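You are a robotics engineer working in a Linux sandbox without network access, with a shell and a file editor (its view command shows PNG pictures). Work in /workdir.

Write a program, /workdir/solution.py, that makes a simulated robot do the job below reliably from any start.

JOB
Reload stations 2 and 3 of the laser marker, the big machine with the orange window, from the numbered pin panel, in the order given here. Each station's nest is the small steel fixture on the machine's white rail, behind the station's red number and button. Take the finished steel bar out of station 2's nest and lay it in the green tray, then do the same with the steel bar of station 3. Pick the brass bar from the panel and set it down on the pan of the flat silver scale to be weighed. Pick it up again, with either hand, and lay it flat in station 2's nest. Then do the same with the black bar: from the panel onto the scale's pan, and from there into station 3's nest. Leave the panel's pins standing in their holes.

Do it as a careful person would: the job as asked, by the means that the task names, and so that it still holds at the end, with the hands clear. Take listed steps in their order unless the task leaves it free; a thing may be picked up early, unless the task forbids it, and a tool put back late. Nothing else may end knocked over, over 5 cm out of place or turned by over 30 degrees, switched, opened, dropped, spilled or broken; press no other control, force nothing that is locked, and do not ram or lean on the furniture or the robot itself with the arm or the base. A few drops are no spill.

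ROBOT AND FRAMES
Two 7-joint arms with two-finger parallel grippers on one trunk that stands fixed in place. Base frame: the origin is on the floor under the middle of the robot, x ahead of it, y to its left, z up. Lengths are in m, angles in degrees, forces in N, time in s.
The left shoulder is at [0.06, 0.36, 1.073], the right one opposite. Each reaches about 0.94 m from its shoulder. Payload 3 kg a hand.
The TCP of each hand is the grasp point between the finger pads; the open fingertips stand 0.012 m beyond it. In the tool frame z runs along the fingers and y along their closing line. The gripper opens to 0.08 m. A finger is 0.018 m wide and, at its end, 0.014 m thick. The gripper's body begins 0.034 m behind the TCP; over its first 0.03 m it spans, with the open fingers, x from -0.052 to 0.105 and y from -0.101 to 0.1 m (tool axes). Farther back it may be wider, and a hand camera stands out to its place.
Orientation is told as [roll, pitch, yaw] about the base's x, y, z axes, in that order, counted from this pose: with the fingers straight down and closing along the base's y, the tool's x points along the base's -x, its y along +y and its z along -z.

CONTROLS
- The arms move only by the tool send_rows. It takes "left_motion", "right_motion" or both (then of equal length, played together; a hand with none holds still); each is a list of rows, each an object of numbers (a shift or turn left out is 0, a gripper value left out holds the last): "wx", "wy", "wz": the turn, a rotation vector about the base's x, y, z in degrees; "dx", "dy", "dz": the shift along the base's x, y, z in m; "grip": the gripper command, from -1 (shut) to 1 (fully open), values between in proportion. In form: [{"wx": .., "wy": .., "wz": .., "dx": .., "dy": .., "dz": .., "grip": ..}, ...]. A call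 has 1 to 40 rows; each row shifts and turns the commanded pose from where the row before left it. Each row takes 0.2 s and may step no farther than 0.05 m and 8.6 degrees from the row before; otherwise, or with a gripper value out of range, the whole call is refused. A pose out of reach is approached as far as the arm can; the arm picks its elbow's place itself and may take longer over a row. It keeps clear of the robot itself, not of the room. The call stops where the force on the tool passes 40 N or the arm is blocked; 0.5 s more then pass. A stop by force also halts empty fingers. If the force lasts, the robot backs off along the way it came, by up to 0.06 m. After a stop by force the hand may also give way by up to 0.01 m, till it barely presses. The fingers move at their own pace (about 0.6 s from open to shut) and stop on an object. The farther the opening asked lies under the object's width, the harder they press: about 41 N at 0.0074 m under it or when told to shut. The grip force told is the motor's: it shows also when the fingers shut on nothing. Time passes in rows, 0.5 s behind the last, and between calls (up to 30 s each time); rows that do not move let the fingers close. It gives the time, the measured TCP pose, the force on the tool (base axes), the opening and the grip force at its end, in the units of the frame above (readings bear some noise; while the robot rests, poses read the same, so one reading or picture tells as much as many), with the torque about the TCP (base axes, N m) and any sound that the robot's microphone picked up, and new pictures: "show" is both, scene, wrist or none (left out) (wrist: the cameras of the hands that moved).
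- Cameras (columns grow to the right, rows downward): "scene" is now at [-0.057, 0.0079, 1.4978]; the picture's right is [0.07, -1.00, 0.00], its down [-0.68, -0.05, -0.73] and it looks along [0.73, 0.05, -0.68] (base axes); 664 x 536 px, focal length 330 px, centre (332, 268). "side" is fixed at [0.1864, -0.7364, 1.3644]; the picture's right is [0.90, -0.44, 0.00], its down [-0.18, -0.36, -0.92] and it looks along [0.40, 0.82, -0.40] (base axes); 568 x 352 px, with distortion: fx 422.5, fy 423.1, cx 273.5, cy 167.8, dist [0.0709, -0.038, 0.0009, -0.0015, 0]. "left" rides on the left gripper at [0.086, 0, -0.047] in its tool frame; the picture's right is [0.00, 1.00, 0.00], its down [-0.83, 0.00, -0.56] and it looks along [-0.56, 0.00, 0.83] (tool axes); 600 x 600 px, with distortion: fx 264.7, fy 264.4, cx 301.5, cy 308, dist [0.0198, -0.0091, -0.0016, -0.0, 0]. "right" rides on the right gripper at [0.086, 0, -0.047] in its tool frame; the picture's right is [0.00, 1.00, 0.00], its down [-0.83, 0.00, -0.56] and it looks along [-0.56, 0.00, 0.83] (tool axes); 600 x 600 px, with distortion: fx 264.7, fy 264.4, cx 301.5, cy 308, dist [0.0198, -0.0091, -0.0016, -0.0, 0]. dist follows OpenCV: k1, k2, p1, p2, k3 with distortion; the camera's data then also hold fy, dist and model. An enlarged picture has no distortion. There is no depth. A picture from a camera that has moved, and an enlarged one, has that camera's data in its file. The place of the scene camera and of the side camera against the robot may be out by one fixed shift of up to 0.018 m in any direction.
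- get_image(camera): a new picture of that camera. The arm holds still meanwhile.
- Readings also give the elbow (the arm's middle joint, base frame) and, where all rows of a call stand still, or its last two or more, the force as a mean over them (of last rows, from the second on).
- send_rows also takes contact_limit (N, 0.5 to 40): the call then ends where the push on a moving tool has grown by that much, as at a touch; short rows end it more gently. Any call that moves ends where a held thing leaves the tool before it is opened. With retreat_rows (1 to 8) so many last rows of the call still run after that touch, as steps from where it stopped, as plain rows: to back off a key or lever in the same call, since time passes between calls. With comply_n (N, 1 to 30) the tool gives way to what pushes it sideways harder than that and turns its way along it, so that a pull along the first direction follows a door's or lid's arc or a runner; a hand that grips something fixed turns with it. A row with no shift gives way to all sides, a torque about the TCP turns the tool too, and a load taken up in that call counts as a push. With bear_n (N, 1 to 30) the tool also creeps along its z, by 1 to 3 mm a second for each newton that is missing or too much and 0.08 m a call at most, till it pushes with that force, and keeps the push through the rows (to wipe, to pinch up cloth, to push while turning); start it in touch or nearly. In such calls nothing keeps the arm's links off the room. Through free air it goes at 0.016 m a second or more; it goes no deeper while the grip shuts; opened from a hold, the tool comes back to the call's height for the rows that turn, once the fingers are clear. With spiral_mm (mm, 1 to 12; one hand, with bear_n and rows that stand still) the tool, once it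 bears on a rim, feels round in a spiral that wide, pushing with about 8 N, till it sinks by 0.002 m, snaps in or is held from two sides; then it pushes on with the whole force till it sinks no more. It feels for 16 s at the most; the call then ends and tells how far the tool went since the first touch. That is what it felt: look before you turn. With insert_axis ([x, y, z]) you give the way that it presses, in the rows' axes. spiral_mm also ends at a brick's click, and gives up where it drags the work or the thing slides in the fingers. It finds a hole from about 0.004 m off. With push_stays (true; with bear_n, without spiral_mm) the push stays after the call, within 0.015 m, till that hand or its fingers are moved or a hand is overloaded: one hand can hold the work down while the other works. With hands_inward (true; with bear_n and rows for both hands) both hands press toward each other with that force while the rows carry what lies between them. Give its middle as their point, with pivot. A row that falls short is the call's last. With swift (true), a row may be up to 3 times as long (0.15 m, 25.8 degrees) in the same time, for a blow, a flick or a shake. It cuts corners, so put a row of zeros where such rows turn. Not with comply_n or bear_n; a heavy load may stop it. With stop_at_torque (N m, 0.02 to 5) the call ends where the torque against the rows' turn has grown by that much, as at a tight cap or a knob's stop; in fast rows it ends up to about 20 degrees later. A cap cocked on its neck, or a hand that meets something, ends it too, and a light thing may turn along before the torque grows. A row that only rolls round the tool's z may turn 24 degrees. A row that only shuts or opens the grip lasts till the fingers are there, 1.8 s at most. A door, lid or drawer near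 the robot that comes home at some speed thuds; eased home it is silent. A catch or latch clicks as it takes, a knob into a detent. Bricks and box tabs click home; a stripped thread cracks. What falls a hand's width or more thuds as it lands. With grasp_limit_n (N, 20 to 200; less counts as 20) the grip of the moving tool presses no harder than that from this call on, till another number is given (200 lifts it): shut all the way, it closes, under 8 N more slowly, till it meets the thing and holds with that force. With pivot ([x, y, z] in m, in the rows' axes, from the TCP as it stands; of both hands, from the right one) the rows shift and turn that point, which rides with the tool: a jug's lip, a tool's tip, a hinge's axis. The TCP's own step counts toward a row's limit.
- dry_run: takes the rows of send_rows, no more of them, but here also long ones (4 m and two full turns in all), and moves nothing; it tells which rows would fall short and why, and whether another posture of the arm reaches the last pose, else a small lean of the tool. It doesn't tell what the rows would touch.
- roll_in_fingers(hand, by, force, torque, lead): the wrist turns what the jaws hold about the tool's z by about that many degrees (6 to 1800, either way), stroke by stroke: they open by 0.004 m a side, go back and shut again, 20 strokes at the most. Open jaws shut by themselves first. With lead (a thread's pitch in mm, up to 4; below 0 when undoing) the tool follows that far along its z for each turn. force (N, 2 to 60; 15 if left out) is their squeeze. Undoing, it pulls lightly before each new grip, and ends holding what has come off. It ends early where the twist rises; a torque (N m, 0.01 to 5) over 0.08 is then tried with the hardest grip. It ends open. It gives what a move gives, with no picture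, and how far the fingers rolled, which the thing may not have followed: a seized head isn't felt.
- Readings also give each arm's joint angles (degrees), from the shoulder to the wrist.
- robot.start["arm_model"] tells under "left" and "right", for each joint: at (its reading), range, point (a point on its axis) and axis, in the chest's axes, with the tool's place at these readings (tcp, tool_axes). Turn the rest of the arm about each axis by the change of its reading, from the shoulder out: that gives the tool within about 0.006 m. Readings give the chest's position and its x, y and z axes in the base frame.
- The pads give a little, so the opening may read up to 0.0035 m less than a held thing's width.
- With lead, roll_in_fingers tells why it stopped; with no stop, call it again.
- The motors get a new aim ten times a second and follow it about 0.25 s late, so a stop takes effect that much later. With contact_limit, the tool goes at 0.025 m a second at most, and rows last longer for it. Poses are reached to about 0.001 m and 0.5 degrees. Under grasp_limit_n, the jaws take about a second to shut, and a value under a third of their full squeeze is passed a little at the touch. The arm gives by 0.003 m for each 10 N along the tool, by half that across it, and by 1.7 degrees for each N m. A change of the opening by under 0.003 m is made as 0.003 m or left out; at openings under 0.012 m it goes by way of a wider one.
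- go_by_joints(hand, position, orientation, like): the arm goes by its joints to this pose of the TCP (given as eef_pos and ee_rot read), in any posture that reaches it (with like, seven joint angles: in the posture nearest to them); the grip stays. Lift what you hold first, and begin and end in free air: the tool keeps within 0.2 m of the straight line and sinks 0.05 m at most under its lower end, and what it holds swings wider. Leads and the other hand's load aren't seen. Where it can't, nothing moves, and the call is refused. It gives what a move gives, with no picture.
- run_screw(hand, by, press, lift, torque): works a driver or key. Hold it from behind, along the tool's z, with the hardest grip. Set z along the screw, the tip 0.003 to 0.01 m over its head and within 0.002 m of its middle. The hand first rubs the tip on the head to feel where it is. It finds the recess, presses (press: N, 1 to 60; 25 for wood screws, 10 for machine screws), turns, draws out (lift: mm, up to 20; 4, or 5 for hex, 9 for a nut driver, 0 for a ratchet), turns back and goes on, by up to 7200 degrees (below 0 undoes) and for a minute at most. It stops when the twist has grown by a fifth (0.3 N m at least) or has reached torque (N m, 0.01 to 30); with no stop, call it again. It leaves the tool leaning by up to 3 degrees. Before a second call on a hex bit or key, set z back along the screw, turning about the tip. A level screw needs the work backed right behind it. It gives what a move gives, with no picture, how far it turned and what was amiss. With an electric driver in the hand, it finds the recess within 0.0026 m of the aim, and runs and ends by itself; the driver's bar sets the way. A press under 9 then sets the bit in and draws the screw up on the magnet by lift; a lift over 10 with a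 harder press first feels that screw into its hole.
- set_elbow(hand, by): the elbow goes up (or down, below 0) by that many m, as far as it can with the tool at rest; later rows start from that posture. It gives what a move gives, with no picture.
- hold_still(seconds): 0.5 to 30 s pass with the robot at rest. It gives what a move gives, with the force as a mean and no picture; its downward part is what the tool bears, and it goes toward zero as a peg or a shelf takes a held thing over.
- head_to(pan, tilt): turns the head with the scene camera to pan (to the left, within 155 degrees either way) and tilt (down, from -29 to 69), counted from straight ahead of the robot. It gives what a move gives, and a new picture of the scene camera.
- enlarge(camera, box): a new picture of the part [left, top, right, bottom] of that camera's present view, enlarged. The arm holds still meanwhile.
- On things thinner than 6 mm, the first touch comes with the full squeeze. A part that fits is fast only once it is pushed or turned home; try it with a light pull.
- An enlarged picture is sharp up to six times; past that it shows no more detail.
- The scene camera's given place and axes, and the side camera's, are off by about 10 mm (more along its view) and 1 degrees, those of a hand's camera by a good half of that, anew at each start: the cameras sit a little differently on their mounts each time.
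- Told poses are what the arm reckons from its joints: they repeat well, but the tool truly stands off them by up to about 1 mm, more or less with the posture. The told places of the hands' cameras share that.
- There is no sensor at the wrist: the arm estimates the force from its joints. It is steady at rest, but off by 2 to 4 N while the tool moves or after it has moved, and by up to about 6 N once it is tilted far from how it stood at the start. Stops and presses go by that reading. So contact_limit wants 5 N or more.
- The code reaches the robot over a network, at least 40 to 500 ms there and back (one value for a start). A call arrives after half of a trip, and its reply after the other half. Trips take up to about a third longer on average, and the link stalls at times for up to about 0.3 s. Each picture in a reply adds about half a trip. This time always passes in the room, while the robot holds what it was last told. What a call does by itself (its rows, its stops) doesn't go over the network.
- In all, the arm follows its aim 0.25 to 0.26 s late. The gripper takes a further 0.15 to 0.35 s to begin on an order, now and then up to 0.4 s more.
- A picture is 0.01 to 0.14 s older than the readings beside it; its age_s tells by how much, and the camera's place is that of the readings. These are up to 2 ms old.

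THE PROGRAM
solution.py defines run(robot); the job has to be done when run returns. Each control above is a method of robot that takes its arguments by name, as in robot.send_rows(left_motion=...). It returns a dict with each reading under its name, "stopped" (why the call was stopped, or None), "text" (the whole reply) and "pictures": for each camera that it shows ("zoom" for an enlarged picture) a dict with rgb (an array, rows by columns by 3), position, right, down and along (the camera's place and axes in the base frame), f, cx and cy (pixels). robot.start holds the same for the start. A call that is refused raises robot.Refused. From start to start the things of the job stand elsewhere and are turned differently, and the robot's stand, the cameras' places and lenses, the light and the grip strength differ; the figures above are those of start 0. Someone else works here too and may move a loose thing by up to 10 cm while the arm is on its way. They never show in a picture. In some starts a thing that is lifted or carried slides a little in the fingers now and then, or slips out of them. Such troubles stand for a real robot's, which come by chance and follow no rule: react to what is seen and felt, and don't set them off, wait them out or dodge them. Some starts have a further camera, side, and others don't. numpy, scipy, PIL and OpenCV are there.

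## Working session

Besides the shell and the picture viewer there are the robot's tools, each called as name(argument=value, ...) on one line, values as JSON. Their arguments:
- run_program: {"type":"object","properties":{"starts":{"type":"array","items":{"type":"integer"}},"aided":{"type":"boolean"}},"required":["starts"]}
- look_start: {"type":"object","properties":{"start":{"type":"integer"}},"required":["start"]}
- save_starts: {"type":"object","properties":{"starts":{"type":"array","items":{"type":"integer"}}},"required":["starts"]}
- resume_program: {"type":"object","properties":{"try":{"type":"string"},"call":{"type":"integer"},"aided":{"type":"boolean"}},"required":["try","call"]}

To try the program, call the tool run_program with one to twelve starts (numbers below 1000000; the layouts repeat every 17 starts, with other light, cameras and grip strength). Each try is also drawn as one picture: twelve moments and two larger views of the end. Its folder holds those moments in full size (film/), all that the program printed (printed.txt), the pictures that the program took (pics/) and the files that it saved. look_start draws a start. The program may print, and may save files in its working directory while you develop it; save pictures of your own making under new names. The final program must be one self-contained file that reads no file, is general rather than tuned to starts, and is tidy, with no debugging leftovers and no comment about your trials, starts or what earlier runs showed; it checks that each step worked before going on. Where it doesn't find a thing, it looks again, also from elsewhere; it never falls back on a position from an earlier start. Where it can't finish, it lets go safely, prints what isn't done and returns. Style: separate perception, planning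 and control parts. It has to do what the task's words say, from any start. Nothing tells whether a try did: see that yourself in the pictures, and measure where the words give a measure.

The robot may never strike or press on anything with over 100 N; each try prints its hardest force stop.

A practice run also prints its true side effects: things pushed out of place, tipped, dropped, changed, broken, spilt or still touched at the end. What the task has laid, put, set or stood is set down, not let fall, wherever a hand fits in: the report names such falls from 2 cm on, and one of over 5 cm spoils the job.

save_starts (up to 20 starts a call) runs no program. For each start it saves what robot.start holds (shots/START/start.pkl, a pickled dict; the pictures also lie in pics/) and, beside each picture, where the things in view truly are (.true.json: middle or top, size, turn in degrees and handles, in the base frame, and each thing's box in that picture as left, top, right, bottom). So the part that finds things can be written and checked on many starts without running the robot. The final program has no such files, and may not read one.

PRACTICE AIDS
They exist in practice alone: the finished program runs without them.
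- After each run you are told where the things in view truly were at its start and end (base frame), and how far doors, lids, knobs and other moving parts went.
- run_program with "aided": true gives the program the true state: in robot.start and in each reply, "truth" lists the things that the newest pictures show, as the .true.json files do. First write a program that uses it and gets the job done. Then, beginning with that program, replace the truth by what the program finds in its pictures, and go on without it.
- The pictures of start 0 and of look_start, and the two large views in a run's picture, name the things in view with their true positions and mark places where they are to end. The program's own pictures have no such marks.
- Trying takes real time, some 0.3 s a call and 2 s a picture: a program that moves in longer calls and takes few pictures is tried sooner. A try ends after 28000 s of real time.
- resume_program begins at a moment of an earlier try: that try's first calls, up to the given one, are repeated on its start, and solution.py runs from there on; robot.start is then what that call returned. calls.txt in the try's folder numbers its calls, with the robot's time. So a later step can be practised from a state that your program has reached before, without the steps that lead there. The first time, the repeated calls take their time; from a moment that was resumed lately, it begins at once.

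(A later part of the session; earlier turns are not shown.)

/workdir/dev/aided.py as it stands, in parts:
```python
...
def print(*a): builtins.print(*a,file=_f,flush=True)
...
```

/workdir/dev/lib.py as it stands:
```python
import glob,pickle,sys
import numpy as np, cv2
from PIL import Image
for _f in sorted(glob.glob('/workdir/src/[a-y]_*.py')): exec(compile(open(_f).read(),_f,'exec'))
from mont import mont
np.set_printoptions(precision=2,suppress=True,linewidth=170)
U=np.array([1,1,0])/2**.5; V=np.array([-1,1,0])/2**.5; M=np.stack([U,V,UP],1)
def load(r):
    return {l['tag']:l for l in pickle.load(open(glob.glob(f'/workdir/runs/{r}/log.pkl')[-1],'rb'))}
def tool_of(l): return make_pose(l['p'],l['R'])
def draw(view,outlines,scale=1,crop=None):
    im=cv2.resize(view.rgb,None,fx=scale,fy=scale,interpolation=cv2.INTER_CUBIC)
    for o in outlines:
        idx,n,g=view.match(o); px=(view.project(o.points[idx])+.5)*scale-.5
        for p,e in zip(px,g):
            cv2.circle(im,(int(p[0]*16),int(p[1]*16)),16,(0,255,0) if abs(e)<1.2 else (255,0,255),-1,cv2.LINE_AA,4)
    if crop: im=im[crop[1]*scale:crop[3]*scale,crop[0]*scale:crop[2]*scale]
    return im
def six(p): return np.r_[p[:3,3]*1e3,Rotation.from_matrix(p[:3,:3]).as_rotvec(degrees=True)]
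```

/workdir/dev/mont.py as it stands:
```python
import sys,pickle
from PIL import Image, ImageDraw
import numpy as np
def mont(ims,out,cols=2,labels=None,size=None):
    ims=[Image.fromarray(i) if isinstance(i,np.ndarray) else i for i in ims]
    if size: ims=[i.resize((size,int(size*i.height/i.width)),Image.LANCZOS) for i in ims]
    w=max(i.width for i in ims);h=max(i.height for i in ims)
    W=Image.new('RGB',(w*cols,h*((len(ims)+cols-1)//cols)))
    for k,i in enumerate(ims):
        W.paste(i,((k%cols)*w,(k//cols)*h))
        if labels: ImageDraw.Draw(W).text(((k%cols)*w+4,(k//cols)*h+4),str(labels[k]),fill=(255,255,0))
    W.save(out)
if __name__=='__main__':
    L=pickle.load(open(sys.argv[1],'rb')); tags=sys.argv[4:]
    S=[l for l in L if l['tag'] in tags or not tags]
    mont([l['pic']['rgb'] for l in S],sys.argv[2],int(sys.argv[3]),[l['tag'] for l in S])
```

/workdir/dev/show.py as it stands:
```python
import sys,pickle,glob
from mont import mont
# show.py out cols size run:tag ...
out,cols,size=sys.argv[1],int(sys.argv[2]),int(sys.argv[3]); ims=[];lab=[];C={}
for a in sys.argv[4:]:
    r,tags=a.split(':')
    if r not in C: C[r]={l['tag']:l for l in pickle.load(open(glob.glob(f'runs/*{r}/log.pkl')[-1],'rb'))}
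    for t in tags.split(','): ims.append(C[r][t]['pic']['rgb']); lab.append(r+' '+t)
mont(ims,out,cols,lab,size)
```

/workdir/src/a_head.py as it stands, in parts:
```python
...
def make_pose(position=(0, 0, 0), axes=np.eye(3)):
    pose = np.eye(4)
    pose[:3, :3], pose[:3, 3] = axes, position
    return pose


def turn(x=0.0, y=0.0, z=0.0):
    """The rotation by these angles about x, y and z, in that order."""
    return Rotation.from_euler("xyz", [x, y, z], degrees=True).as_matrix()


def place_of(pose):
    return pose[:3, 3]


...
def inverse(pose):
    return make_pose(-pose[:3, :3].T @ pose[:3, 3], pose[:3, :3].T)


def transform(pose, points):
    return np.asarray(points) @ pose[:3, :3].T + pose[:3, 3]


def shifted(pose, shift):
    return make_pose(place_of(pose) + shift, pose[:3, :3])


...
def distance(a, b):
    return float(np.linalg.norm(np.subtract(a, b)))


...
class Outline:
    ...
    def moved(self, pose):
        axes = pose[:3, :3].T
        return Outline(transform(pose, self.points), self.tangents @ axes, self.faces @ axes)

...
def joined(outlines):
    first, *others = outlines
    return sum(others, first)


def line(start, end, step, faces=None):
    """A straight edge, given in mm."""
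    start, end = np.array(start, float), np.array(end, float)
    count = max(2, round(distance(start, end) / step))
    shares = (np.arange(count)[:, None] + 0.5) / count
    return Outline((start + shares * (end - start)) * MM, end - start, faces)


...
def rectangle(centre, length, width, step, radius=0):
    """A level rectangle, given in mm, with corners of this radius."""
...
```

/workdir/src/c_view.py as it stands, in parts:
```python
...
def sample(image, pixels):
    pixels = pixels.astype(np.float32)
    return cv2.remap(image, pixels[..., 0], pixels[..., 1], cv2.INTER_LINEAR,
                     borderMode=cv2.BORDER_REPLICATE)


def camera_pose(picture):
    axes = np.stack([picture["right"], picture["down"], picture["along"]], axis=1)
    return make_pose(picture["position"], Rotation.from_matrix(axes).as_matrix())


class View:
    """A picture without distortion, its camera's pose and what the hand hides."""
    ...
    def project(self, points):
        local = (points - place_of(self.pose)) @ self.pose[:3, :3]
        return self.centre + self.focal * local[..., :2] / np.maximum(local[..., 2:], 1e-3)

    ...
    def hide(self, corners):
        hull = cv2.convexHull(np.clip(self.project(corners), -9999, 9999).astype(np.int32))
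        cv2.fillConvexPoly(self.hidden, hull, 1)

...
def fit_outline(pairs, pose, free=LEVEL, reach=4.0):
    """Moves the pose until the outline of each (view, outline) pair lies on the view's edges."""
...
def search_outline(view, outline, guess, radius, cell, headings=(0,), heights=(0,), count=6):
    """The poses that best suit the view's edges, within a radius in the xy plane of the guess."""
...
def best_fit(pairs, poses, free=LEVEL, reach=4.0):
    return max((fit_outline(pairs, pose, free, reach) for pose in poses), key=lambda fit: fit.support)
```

```bash
cd /workdir; cat > src/b_shapes.py <<'E'
# ----------------------------------------------------------------------------
# The shapes of the things (mm)
# ----------------------------------------------------------------------------

# Edges of the finger on the tool's +y side, with y counted from its pad's face.
FINGER_EDGES = [
    ((8.86, 9.45, 11.31), (9.14, 9.40, -3.78)),
    ((6.68, 1.25, 12.09), (7.68, 13.15, 11.51)),
    ((8.78, 14.30, 10.49), (9.07, 14.37, -3.80)),
    ((7.51, 8.01, -5.25), (-7.49, 8.00, -5.32)),
    ((-8.51, 0.99, -4.78), (-8.60, 7.49, -4.90)),
    ((-8.81, 8.33, -5.89), (-9.81, 15.49, -18.30)),
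    ((9.18, 15.64, -5.20), (10.76, 24.06, -20.05)),
    ((9.22, 8.02, -5.30), (10.60, 16.89, -20.73)),
    ((10.63, 12.99, -22.11), (10.55, 15.99, -22.08)),
]
# Blocks that cover this finger: two levels (half width, y from, y to, z) each.
FINGER_BLOCKS = [
    ((9.5, -0.3, 15, 12.5), (9.5, -0.3, 15, -5.5)),
    ((10, 7, 17, -4), (12, 14, 27, -21)),
    ((12, 9, 27, -21), (14, 9, 40, -34)),
]
PALM = [(x, y, -33) for x in (-52, 26) for y in (-100, 100)]


def finger_outline(opening):
    half = np.array([0, opening / MM / 2, 0])
    return joined(line((start + half) * mirror, (end + half) * mirror, 0.5)
                  for mirror in ([1, 1, 1], [1, -1, 1]) for start, end in FINGER_EDGES)


def hand_blocks(opening):
    """Corners of blocks that cover what the hand camera sees of its own hand."""
    blocks = [[(x, side * (y + opening / MM / 2), z)
               for half, *ys, z in levels for x in (-half, half) for y in ys]
              for levels in FINGER_BLOCKS for side in (1, -1)]
    return [np.array(block) * MM for block in blocks + [PALM]]


E
cat > src/d_find.py <<'E'
def find_camera_mount(shots, told_mount):
    """The hand camera's pose in the tool frame, from (picture, opening) shots of the fingers."""
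    pairs = [(View(picture, told_mount), finger_outline(opening)) for picture, opening in shots]
    plane = make_pose(axes=told_mount[:3, :3])
    view, fingers = pairs[-1]
    poses = search_outline(view, fingers.moved(inverse(plane)), plane, 20 * MM, 0.8 * MM,
                           heights=np.arange(-27, 28, 3) * MM)
    poses = [fit_outline(pairs[-1:], pose @ inverse(plane), ANY_WAY, 6).pose for pose in poses]
    fit = best_fit(pairs, poses, ANY_WAY)
    return inverse(fit.pose) @ told_mount if fit.support > 0.6 else None


def hand_view(picture, tool, mount, opening):
    view = View(picture, tool @ mount)
    for block in hand_blocks(opening):
        view.hide(transform(tool, block))
    return view


E
cat >> dev/lib.py <<'E'
import os
def mounts(r):
    """calibrated mounts of a logged run (cached per start number)"""
    n=r.split('start')[1]; f=f'/workdir/dev/mount_{n}.pkl'
    if os.path.exists(f): return pickle.load(open(f,'rb'))
    out={}
    g=glob.glob(f'/workdir/runs/009_start{n}'); L=load(f'009_start{n}' if g else f'007_start{n}')
    for s in ('right','left'):
        ls=[L[f'{s}_g80'],L[f'{s}_g24']] if g else [L[f'{s}_f80'],L[f'{s}_f0']]
        out[s]=find_camera_mount([(l['pic'],l['open']) for l in ls],inverse(tool_of(ls[0]))@camera_pose(ls[0]['pic']))
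    pickle.dump(out,open(f,'wb')); return out
def undist(pic):
    if 'dist' not in pic: return pic
    K=np.array([[pic['f'],0,pic['cx']-.5],[0,pic['fy'],pic['cy']-.5],[0,0,1]]); K2=K.copy(); K2[1,1]=K[0,0]
    return dict(pic,rgb=cv2.undistort(pic['rgb'],K,np.array(pic['dist'],float),None,K2))
def view_of(l,m,pic=None): return hand_view(undist(l['pic']),tool_of(l),m[l['side']],l['open'])
def rectify(view,pose,ra,rb,res):
    a,b=np.meshgrid(np.arange(ra[0],ra[1],res),np.arange(rb[0],rb[1],res))
    return sample(view.rgb,view.project(transform(pose,np.dstack([a,b,0*a])*MM)))
def true(l,name,near=None):
    c=[t for t in l['truth'] if t['name']==name]
    if not c: return None
    t=min(c,key=lambda t:0 if near is None else distance(t.get('centre',t.get('top')),near))
    return make_pose(t.get('centre',t.get('top')),turn(z=t['yaw']-90))
E
cat > dev/t1.py <<'E'
from lib import *
L=load('003_start0'); print(list(L)); print(L['n0z'].keys())
m=mounts('009_start0'); x,c=pickle.load(open('dev/cal0.pkl','rb')); print(c)
N=make_pose(c,turn(z=45)); ims=[]
for t in ['n0z','n5z','n6z','n7z','n3z','n9z']:
    l=L[t]; l.setdefault('side','right'); l.setdefault('open',.08)
    v=View(l['pic'],camera_pose(l['pic'])@make_pose(x[:3],Rotation.from_rotvec(x[3:6]).as_matrix()))
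    im=rectify(v,N,(-70,70),(-35,35),1/6.4); im[::64,::4]=(255,0,0); im[::4,::64]=(255,0,0); ims.append(im); print(t,transform(inverse(N),place_of(v.pose))*1e3)
mont(ims,'/tmp/a.png',2)
E
python3 dev/t1.py
```

```text
['fl1', 'fl0', 'fl-0.55', 'fl-1', 'flz', 'n0', 'n0z', 'n1', 'n1z', 'n2', 'n2z', 'n3', 'n3z', 'n4', 'n4z', 'n5', 'n5z', 'n6', 'n6z', 'n7', 'n7z', 'n8', 'n8z', 'n9', 'n9z', 'n10', 'n10z', 'hand_side', 'hand_sidez', 'hand_front', 'hand_frontz', 'scene']
dict_keys(['tag', 'pic', 'p', 'R'])
[ 0.68 -0.41  0.92]
n0z [ -1.74 117.39 158.28]
n5z [-88.24  -1.83 128.77]
n6z [-95.31  -2.01 104.81]
n7z [-95.25  18.28  84.41]
n3z [-62.63  60.4  158.87]
n9z [-60.23 -63.28 169.3 ]
```

View /tmp/a.png

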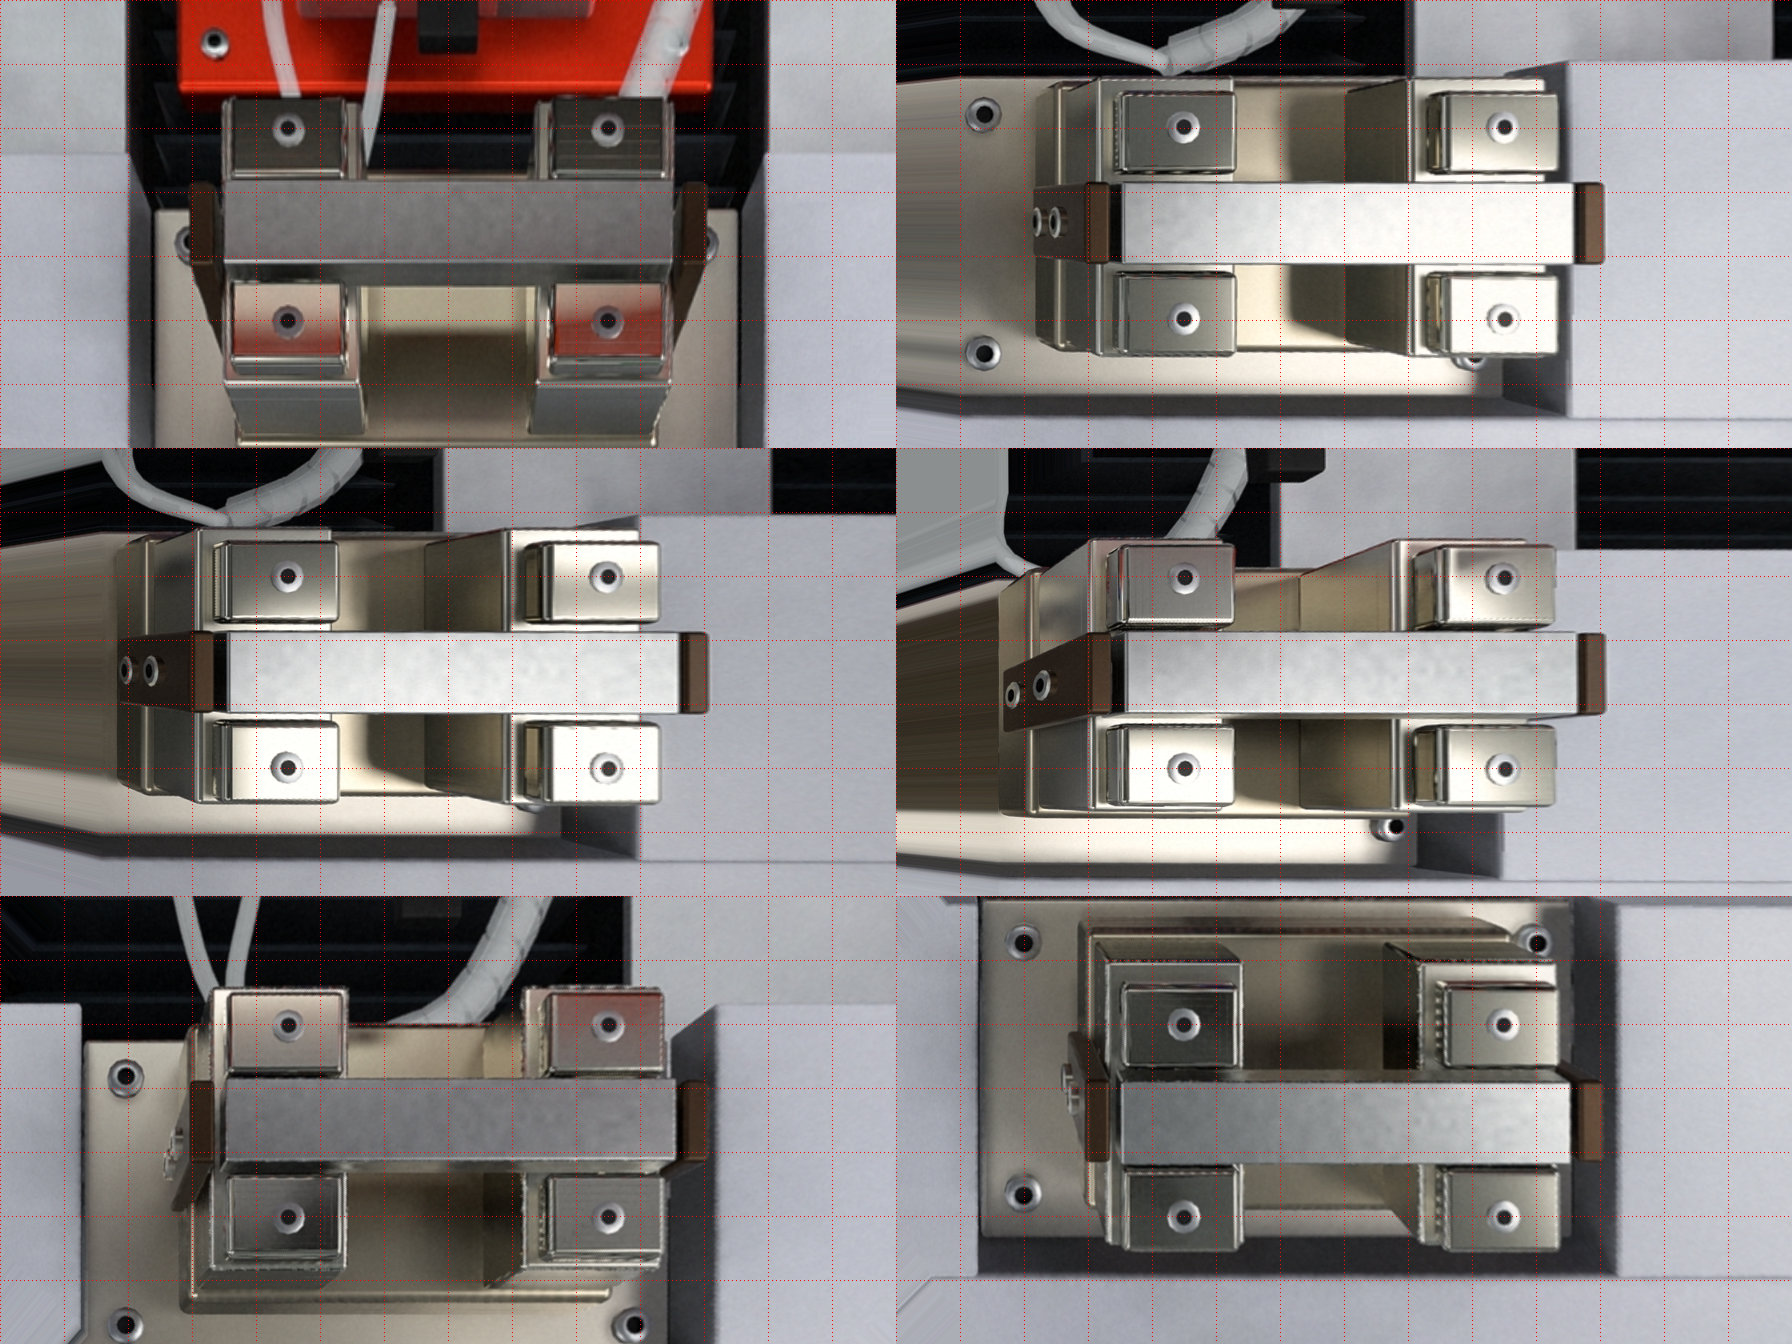

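```bash
cd /workdir; cat >> src/b_shapes.py <<'E'
# A bar's frame lies in its middle, with x along it.
BAR_SIZE = np.array([70.0, 13.0, 6.0])
BAR = box(BAR_SIZE, step=(1.0, 0.4, 0.6))
BAR_ON_EDGE = BAR.moved(make_pose(axes=turn(x=90)))

# A nest's frame is that of a bar seated in it, with y toward the station's number.
GUIDE_SCREWS = [np.array([x, y, 1.0]) for x in (-25, 25) for y in (-15, 15)]
NEST_SCREWS = joined(arc(centre, 1.25, 0.25) for centre in GUIDE_SCREWS)
NEST = joined([arc(centre, 1.25, 0.5) + arc(centre - 0.7 * UP, 2.5, 1) for centre in GUIDE_SCREWS]
              + [rectangle((x, y, 0), 17, 12.5, 2) for x in (-25, 25) for y in (-13.75, 13.75)]
              + [rectangle((x, 0, 1), 3.4, 12.6, 1) for x in (-38.3, 38.3)])


E
cat >> src/d_find.py <<'E'
def find_nest(view, guess, radius):
    """The nest's pose near a guess, from its outline and at last from its four screws."""
    poses = [guess]
    if radius > 2 * MM:
        heights = np.arange(-radius, radius + MM, 4 * MM) / 2
        poses = search_outline(view, NEST, guess, radius, MM, (-3, 0, 3), heights)
    rough = best_fit([(view, NEST)], poses, LEVEL, 5)
    fit = fit_outline([(view, NEST_SCREWS)], rough.pose, LEVEL, 3)
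    fit.rough = rough.support
    return fit


E
cat > dev/t2.py <<'E'
from lib import *
rng=np.random.default_rng(0)
BASE=joined(arc(np.array([-48,y,-31.5]),1.4,.3) for y in (26,-21))
rows={}
for r in sorted(glob.glob('runs/007_*'))+['runs/006_start0','runs/006_start3']:
    L=load(r[5:]); m=mounts(r)
    for tag,n in [('s2_pick0_farz','two'),('s2_pick0_hover','two'),('s3_pick0_farz','three'),('s3_pick0_hover','three'),('braR_put0_hover','two'),('blaR_put0_hover','three')]:
        if tag not in L: continue
        l=L[tag]; v=view_of(l,m); T=true(L['s2_pick0_far' if n=='two' else 's3_pick0_far'],f'station {n} nest'); T=shifted(T,3*MM*UP)
        g=T@make_pose(rng.uniform(-1,1,3)*[8,8,4]*MM,turn(z=rng.uniform(-2,2)))
        f=find_nest(v,g,12*MM); e=six(inverse(T)@f.pose)
        f6=fit_outline([(v,NEST_SCREWS+BASE)],f.pose,ANY_WAY,4); e6=six(inverse(T)@f6.pose)
        s=''
        if 'pick' in tag:
            b=fit_outline([(v,BAR)],f.pose,LEVEL,4); s=f'bar {b.support:.2f} {six(inverse(f.pose)@b.pose)[[0,1,2,5]]}'
        rows.setdefault(tag,[]).append(np.r_[e[[0,1,2,5]],e6[3:5],f.rough,f.support,np.r_[six(inverse(f.pose)@b.pose)[[0,1,2,5]],b.support]])
for t,a in rows.items():
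    a=np.array(a); print(t,len(a)); print('  med',np.median(a,0)); print('  min',a.min(0)); print('  max',a.max(0))
E
time python3 dev/t2.py
```

```text
Traceback (most recent call last):
  File "/workdir/dev/t2.py", line 9, in <module>
    l=L[tag]; v=view_of(l,m); T=true(L['s2_pick0_far' if n=='two' else 's3_pick0_far'],f'station {n} nest'); T=shifted(T,3*MM*UP)
                ~~~~~~~^^^^^
  File "/workdir/dev/lib.py", line 35, in view_of
    def view_of(l,m,pic=None): return hand_view(undist(l['pic']),tool_of(l),m[l['side']],l['open'])
                                      ~~~~~~~~~^^^^^^^^^^^^^^^^^^^^^^^^^^^^^^^^^^^^^^^^^^^^^^^^^^^^
  File "/workdir/src/d_find.py", line 14, in hand_view
    view = View(picture, tool @ mount)
                         ~~~~~^~~~~~~
ValueError: matmul: Input operand 1 does not have enough dimensions (has 0, gufunc core with signature (n?,k),(k,m?)->(n?,m?) requires 1)

real	0m2.217s
user	0m2.540s
sys	0m0.200s
```

```bash
cd /workdir; rm dev/mount_*; sed -i 's/return inverse(fit.pose) @ told_mount if fit.support > 0.6 else None/print(round(fit.support,2),end=" ")\n    return inverse(fit.pose) @ told_mount if fit.support > 0.3 else None/' src/d_find.py; cat > dev/t1.py <<'E'
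from lib import *
for r in sorted(glob.glob('runs/007_*')):
    L=load(r[5:]); m=mounts(r); print(r,[six(inverse(inverse(tool_of(L[s+'_f80']))@camera_pose(L[s+'_f80']['pic']))@m[s]) if m[s] is not None else None for s in m],L['right_f0']['open'])
L=load('007_start13'); m=mounts('007_start13')
vs=[(view_of(L[t],m),L[t]) for t in ('right_f80','right_f0','left_f80','left_f0')]
for v,l in vs: v.rgb=v.rgb.copy(); v.edges; v.rgb[v.hidden>0]//=2; v.hidden[:]=0
mont([draw(v,[finger_outline(l['open']).moved(tool_of(l))]) for v,l in vs],'/tmp/a.png',2)
E
time python3 dev/t1.py
```

```text
0.36 0.29 runs/007_start1 [array([-8.43, -4.88, -2.31, -0.84,  0.31, -2.52]), None] 0.0
0.31 0.61 runs/007_start10 [array([-4.78, -6.7 , -8.18,  0.57,  0.63, -1.51]), array([-8.64,  4.96, -7.39,  0.25,  1.97, -0.27])] 0.0
0.94 0.93 runs/007_start13 [array([ -3.47,  -3.79, -11.87,   0.63,  -0.13,   0.49]), array([-1.64,  0.28,  4.65, -0.28,  0.32,  0.74])] 0.0
0.28 0.41 runs/007_start15 [None, array([ 1.  , -0.37,  0.05, -1.25, -0.38,  1.36])] 0.0
0.61 0.28 runs/007_start16 [array([-7.83,  3.51, -5.46, -0.12,  2.32, -0.46]), None] 0.0
0.36 0.28 runs/007_start2 [array([-6.94,  1.28, -3.69, -0.76,  2.76, -1.96]), None] 0.0
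0.36 0.62 runs/007_start4 [array([-5.01, -0.84, 10.61, -0.78, -0.33, -2.05]), array([-10.42,   7.26,  -3.63,   0.01,   1.8 ,  -0.74])] 0.0
0.29 0.58 runs/007_start5 [None, array([ 8.03,  7.19,  1.55,  0.98, -1.69,  1.25])] 0.0
0.29 0.39 runs/007_start7 [None, array([ 4.25, -7.54,  4.36, -0.37,  0.58,  1.92])] 0.0
0.6 0.29 runs/007_start8 [array([ 5.01,  2.87, -2.04, -0.63, -2.08,  0.67]), None] 0.0
real	0m15.887s
user	0m20.473s
sys	0m0.857s
```

View /tmp/a.png

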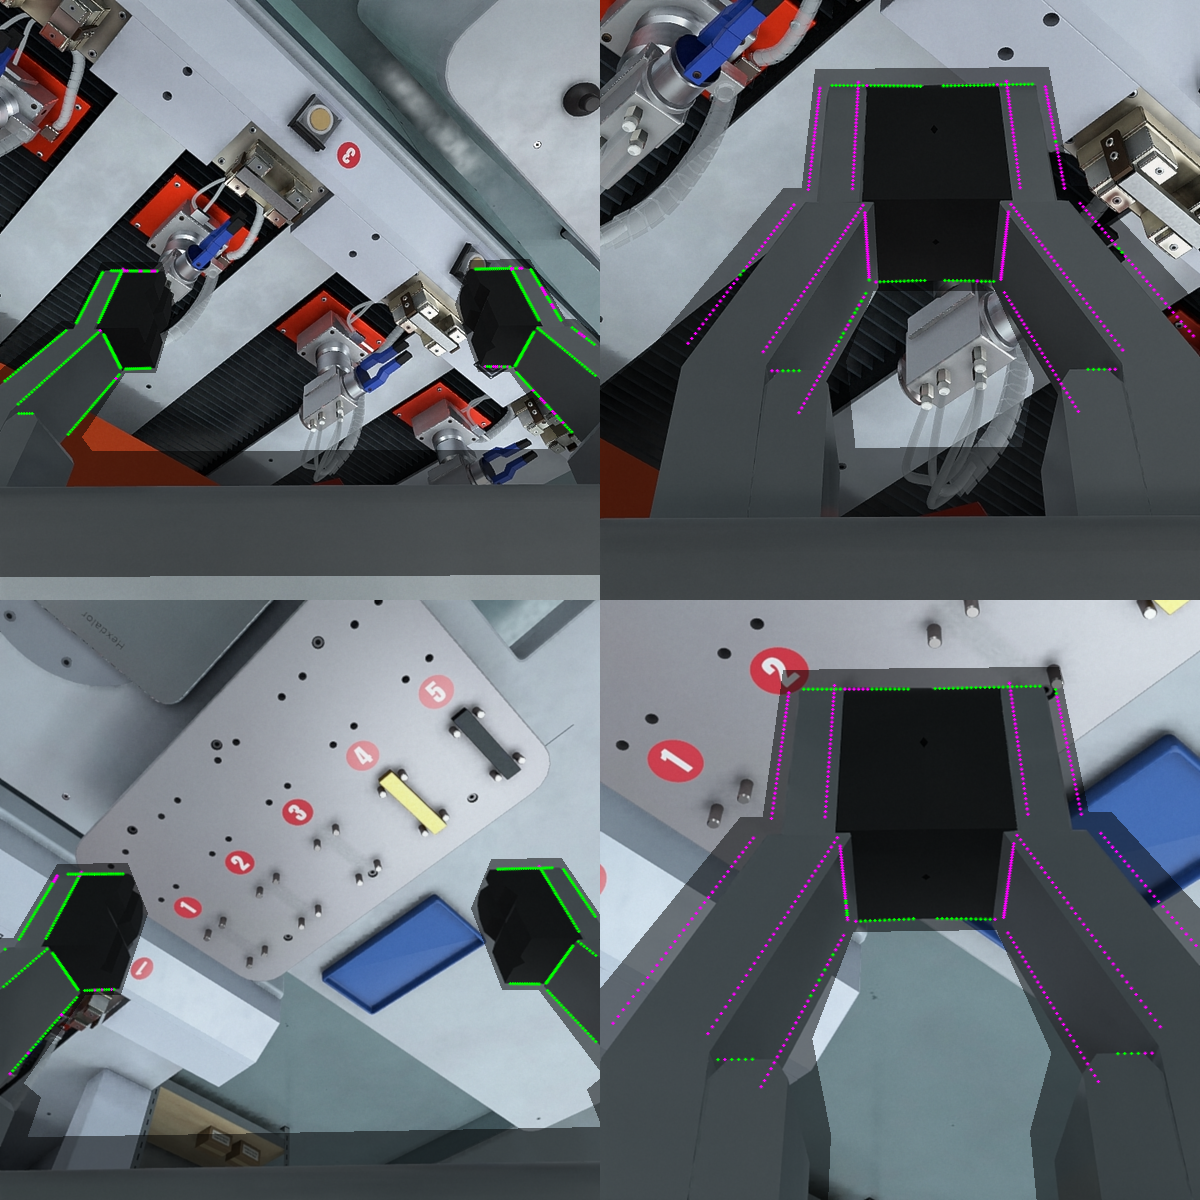

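```bash
cd /workdir; rm dev/mount_*; python3 - <<'E'
s=open('dev/lib.py').read()
s=s.replace("[L[f'{s}_f80'],L[f'{s}_f0']]","[L[f'{s}_f80'],L.get('s2_pick0_far' if s=='right' else 'braL_pick0_far',L[f'{s}_f80'])]").replace("[(l['pic'],l['open']) for l in ls]","[(undist(l['pic']),l['open']) for l in ls]")
open('dev/lib.py','w').write(s)
s=open('src/b_shapes.py').read()
s=s.replace("PALM = [(x, y, -33) for x in (-52, 26) for y in (-100, 100)]","PALM = [(x, y, z) for x, z in ((8, -33), (-52, -33), (-52, -70)) for y in (-130, 130)]")
open('src/b_shapes.py','w').write(s)
E
time python3 dev/t2.py;  sed -i '/print(round(fit.support,2),end=" ")/d; s/fit.support > 0.3 else None/fit.support > 0.7 else None/' src/d_find.py
```

```text
0.83 0.94 0.88 0.93 0.94 0.93 0.85 0.95 0.86 0.91 0.84 0.94 0.88 0.93 0.9 0.93 0.84 0.94 0.85 0.93 0.94 0.91 0.93 0.93 s2_pick0_farz 12
  med [ 0.15 -0.12  1.27  0.    0.03 -0.34  0.76  0.89  0.37 -0.02 -0.01  0.    0.71]
  min [-0.39 -1.03  0.07 -0.1  -0.13 -0.42  0.71  0.81 -0.35 -0.09 -0.87 -0.05  0.7 ]
  max [ 1.23  1.31  2.81  0.29  0.15 -0.13  0.78  0.95  1.28  0.03  0.73  0.03  0.77]
s2_pick0_hover 12
  med [-0.59  0.11  1.21  0.06 -0.04 -0.31  0.68  0.86 -0.44 -0.04  0.34 -0.1   0.6 ]
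  min [-0.89 -0.89  0.01 -0.07 -0.17 -0.5   0.62  0.76 -1.39 -0.47 -1.57 -0.49  0.49]
  max [ 0.14  1.34  2.06  0.15  0.06 -0.15  0.7   0.91  2.31  0.09  1.03  0.09  0.76]
s3_pick0_farz 11
  med [ 0.19 -0.22  0.74  0.   -0.05 -0.25  0.76  0.91 -0.88 -0.04  1.88  0.01  0.7 ]
  min [-0.42 -0.74 -0.05 -0.11 -0.32 -0.47  0.68  0.81 -1.33 -0.17  1.16 -0.05  0.62]
  max [ 0.82  0.65  1.72  0.19  0.26  0.28  0.79  0.95 -0.22  0.04  2.68  0.13  0.76]
s3_pick0_hover 11
  med [-0.33 -0.08  0.96 -0.04 -0.08 -0.3   0.7   0.9   0.57 -0.01 -0.64  0.04  0.64]
  min [-0.8  -0.72  0.37 -0.13 -0.18 -0.42  0.58  0.84 -0.21 -0.22 -0.77 -0.28  0.57]
  max [ 0.15  0.58  1.96  0.15  0.1  -0.17  0.72  0.96  0.66  0.06 -0.28  0.07  0.72]
braR_put0_hover 11
  med [  -0.24    0.09    0.83    0.03   -0.17   -0.12    0.6     0.92 -249.48    0.31   -0.05   -0.01    0.64]
  min [  -1.01   -0.66   -0.48   -0.05   -0.35   -0.45    0.52    0.83 -250.48   -0.17   -0.81   -0.49    0.57]
  max [   0.93    1.04    1.23    0.21   -0.01    3.84    0.65    0.94 -248.82    0.65    0.54    0.04    0.72]
blaR_put0_hover 11
  med [ 0.04 -0.04  0.33  0.05 -0.21  0.96  0.56  0.92  0.23 -0.02  0.2  -0.03  0.64]
  min [-0.39 -0.7  -0.42 -0.07 -0.41 -0.49  0.53  0.84 -0.64 -0.51 -0.27 -0.37  0.57]
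  max [ 0.62  0.71  0.6   0.24 -0.09  1.11  0.6   0.96  0.5   0.22  0.8   0.14  0.72]
real	0m35.386s
user	0m56.974s
sys	0m0.665s
```

```bash
cd /workdir; python3 dev/show.py /tmp/a.png 4 450 007_start13:s3_pick0_held,braL_pick0_held,blaL_pick0_held,blaR_pick0_held 007_start7:braL_pick0_hover,blaL_pick0_hover,braR_pick0_hover,blaR_pick0_hover 007_start10:braR_put0_hover,blaR_put0_hover,braR_put0_after,blaR_put0_after
```

```text
(no output)
```

View /tmp/a.png

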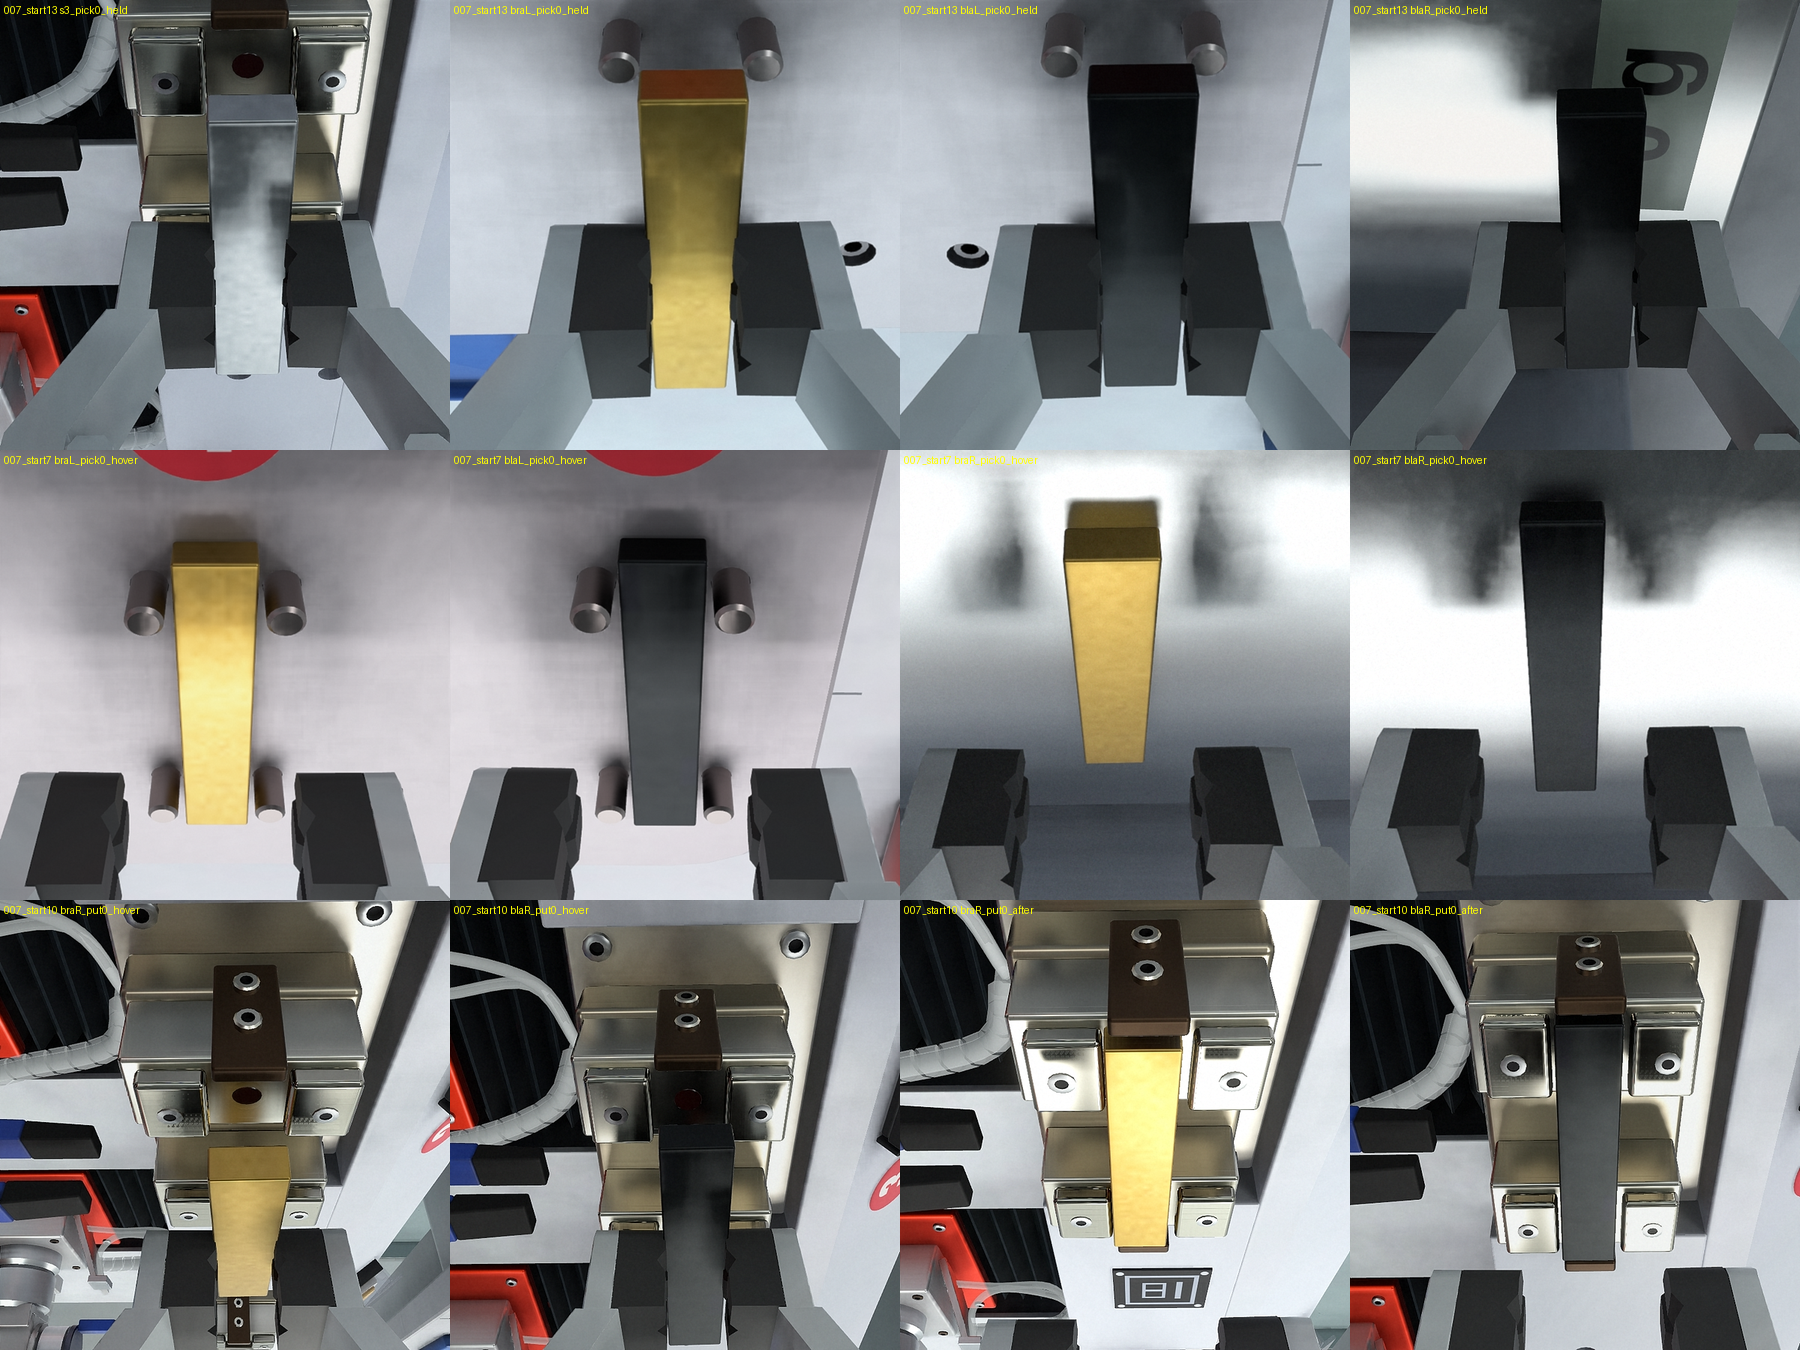

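```bash
cd /workdir; cat > dev/t1.py <<'E'
from lib import *
for r in ['008_start0','008_start1','008_start15','008_start8']:
    Ls=pickle.load(open(f'runs/{r}/log.pkl','rb')); m=mounts(r); print(r,len(Ls)); p=None; last=None
    for l in Ls:
        if l['open']>.014 or not l['truth'] or 'start' in l['tag']: p=None; continue
        t=true(l,'steel bar',l['p'])
        if t is None: continue
        tt=min([t for t in l['truth'] if t['name']=='steel bar'],key=lambda t:distance(t['centre'],l['p']))
        T=tool_of(l); v=view_of(l,m); v.hidden[:]=0; v.pose=m['right']
        rel=inverse(T)@t
        if p is None: p=make_pose([rel[0,3],0,rel[2,3]],turn(y=np.degrees(np.arctan2(rel[0,2],rel[2,2]))))
        f=best_fit([(v,BAR)],[p@make_pose([a*MM,0,b*MM]) for a in (-3,0,3) for b in (-3,0,3)],BETWEEN_PADS,8); p=f.pose
        cur=rel[:3,3]*1e3
        if last is None or distance(cur,last)>1.2 or last_t!=tt['tilt']:
            print(' ',l['tag'],round(l['clock'],1),'truth',cur,tt['tilt'],'fit',p[:3,3]*1e3,np.degrees(np.arctan2(p[2,0],-p[0,0])).round(1),round(f.support,2),l['open']); last=cur; last_t=tt['tilt']
E
time python3 dev/t1.py
```

```text
008_start0 24
  grasp 10.0 truth [-0.14 -0.57 -0.9 ] 0 fit [-4.11  0.    2.19] -1.2 0.68 0.0122
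  cross 16.6 truth [-0.85  0.28 -0.3 ] 0 fit [-0.48  0.    2.75] 3.5 0.75 0.012
  b 20.3 truth [ 0.07 -1.06 -0.1 ] 0 fit [-0.39  0.    2.69] 3.5 0.76 0.012
  a 22.2 truth [-0.49 -0.5  -1.  ] 0 fit [-0.5   0.    2.69] 3.4 0.78 0.012
  b 35.2 truth [ 0.29 -0.71 -0.1 ] 0 fit [-0.3   0.    2.68] 3.5 0.77 0.012
  b 42.8 truth [-0.42 -0.71  1.8 ] 0 fit [-0.37  0.    4.21] 3.8 0.7 0.012
  a 44.9 truth [-0.99 -0.57  0.5 ] 0 fit [-0.65  0.    4.21] 3.5 0.73 0.012
  b 46.7 truth [-0.35 -1.06  2.3 ] 0 fit [-0.36  0.    4.21] 3.8 0.74 0.012
  a 48.6 truth [-0.35 -0.78 -0.4 ] 0 fit [-0.6   0.    4.28] 3.6 0.74 0.012
  b 50.5 truth [ 0.14 -0.85  0.8 ] 0 fit [-0.37  0.    4.25] 3.8 0.71 0.012
  a 52.3 truth [-0.21 -0.78 -0.4 ] 0 fit [-0.58  0.    4.32] 3.7 0.74 0.012
  b 54.2 truth [ 0.14 -0.85  1.6 ] 0 fit [-0.36  0.    4.21] 3.7 0.69 0.012
008_start1 24
  grasp 10.4 truth [ 0.92  0.08 -1.4 ] 0 fit [-0.14  0.   -0.54] -0.8 0.72 0.0122
  cross 16.6 truth [ 0.28 -0.    0.3 ] 0 fit [-1.61  0.    1.98] -1.2 0.68 0.0122
  b 30.2 truth [ 1.27 -0.28  1.2 ] 0 fit [-1.62  0.    2.02] -1.2 0.68 0.0122
  b 35.1 truth [ 0.14 -0.71  0.4 ] 0 fit [-1.58  0.    2.  ] -1.1 0.68 0.0122
  a 37.6 truth [0.14 0.01 3.4 ] 0 fit [-0.76  0.    4.35] -0.9 0.64 0.0118
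  a 41.0 truth [ 1.48 -0.07  2.2 ] 0 fit [-0.49  0.    4.09] -0.6 0.56 0.0118
  b 43.5 truth [ 0.56 -0.14  3.6 ] 0 fit [-0.36  0.    4.04] -0.5 0.62 0.0118
008_start15 24
  grasp 11.3 truth [ 0.42  0.   -1.4 ] 0 fit [-2.18  0.    0.83] 0.4 0.75 0.0125
  a 25.4 truth [ 0.07  0.21 -0.  ] 0 fit [-0.15  0.    2.13] 2.9 0.78 0.0125
  b 56.1 truth [ 0.64 -0.35  0.9 ] 0 fit [-0.12  0.    2.18] 2.9 0.77 0.0125
  a 58.5 truth [ 0.14  0.57 -0.5 ] 0 fit [-0.18  0.    2.25] 3.0 0.78 0.0125
  b 65.6 truth [0.21 0.21 0.8 ] 0 fit [-0.11  0.    2.21] 2.9 0.77 0.0125
008_start8 24
  grasp 9.4 truth [-0.14 -0.14 -0.9 ] 0 fit [-2.74  0.    1.71] 0.3 0.69 0.0124
  a 22.9 truth [-0.85 -0.57  0.4 ] 0 fit [-0.37  0.    2.33] 2.9 0.68 0.0124
real	0m15.102s
user	0m14.757s
sys	0m0.567s
```

```bash
cd /workdir; cat > dev/t3.py <<'E'
from lib import *
A=[];b=[];lab=[]
def add(l,m,T,model,tag,kind):
    v=view_of(l,m); f=best_fit([(v,model)],[T@make_pose([x*MM,0,z*MM]) for x in (-1,0,1) for z in (0,1,2)],LEVEL,4) if kind else fit_outline([(v,model)],fit_outline([(v,NEST)],T,LEVEL,6).pose,LEVEL,3)
    if f.support<.7 or f.seen<100: return
    e=six(inverse(T)@f.pose)[:3]; J=[]
    for g in (make_pose([MM,0,0]),make_pose([0,0,MM]),make_pose(axes=turn(y=.3))):
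        v.pose=tool_of(l)@g@m[l['side']]; p0=tool_of(l)@g@inverse(tool_of(l))@f.pose
        f2=fit_outline([(v,model)],make_pose(place_of(p0),f.pose[:3,:3]),LEVEL,2); J.append(six(inverse(T)@f2.pose)[:3]-e)
    A.append(np.c_[np.array(J).T,[0,0,kind==0]]); b.append(e); lab.append(tag)
for r in sorted(glob.glob('runs/007_*'))+['runs/006_start0','runs/006_start3']:
    L=load(r[5:]); m=mounts(r)
    for tag,n in [('s2_pick0_farz','two'),('s2_pick0_hover','two'),('s3_pick0_farz','three'),('s3_pick0_hover','three')]:
        if tag in L: add(L[tag],m,shifted(true(L[tag],f'station {n} nest',None),3*MM*UP),NEST_SCREWS,tag,0)
    for p,n in (('bra','brass bar'),('bla','black aluminium bar')):
        for t in ('L_pick0_farz','L_pick0_hover'):
            if p+t in L: add(L[p+t],m,true(L[p+t],n),BAR,p+t,1)
L=load('003_start0'); m=mounts('009_start0')
for t in L:
    if t[0]=='n' and t[-1]=='z': add(dict(L[t],side='right',open=.08),m,make_pose([.6812,-.4080,.921],turn(z=45)),NEST_SCREWS,'multi',0)
A=np.array(A);b=np.array(b);lab=np.array(lab)
x=np.linalg.lstsq(A.reshape(-1,4),-b.ravel(),rcond=None)[0]; print(x*[1,1,.3,1], np.sqrt(np.diag(np.linalg.inv(A.reshape(-1,4).T@A.reshape(-1,4))))*.5*[1,1,.3,1])
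for t in dict.fromkeys(lab): k=lab==t; print(t,k.sum(),b[k].mean(0),(b+A@x)[k].mean(0),(b+A@x)[k].std(0))
E
time python3 dev/t3.py
```

```text
[ 0.25 -1.47  0.28 -1.87] [0.06 0.1  0.05 0.1 ]
s2_pick0_farz 10 [ 0.13 -0.1   1.1 ] [-0.7  -0.09  0.27] [0.29 0.6  0.66]
s2_pick0_hover 9 [-0.52  0.04  0.91] [-0.73  0.05  0.09] [0.28 0.48 0.5 ]
s3_pick0_farz 11 [ 0.13 -0.14  0.78] [-0.42 -0.14  0.08] [0.42 0.42 0.46]
s3_pick0_hover 10 [-0.33 -0.1   0.98] [-0.42 -0.1   0.31] [0.31 0.3  0.4 ]
braL_pick0_farz 11 [ 2.2   0.15 -2.66] [ 1.66  0.14 -1.58] [1.75 0.44 2.39]
braL_pick0_hover 10 [ 0.92  0.07 -0.69] [0.92 0.06 0.38] [1.73 0.43 1.19]
blaL_pick0_farz 11 [ 0.52  0.1  -0.78] [-0.12  0.1   0.44] [0.42 0.35 0.4 ]
blaL_pick0_hover 10 [ 0.24  0.01 -0.59] [0.11 0.02 0.58] [0.32 0.32 0.34]
multi 11 [ 0.25  0.61 -0.11] [-0.21  0.87 -0.67] [0.28 0.37 0.42]
real	0m17.035s
user	0m15.652s
sys	0m0.767s
```

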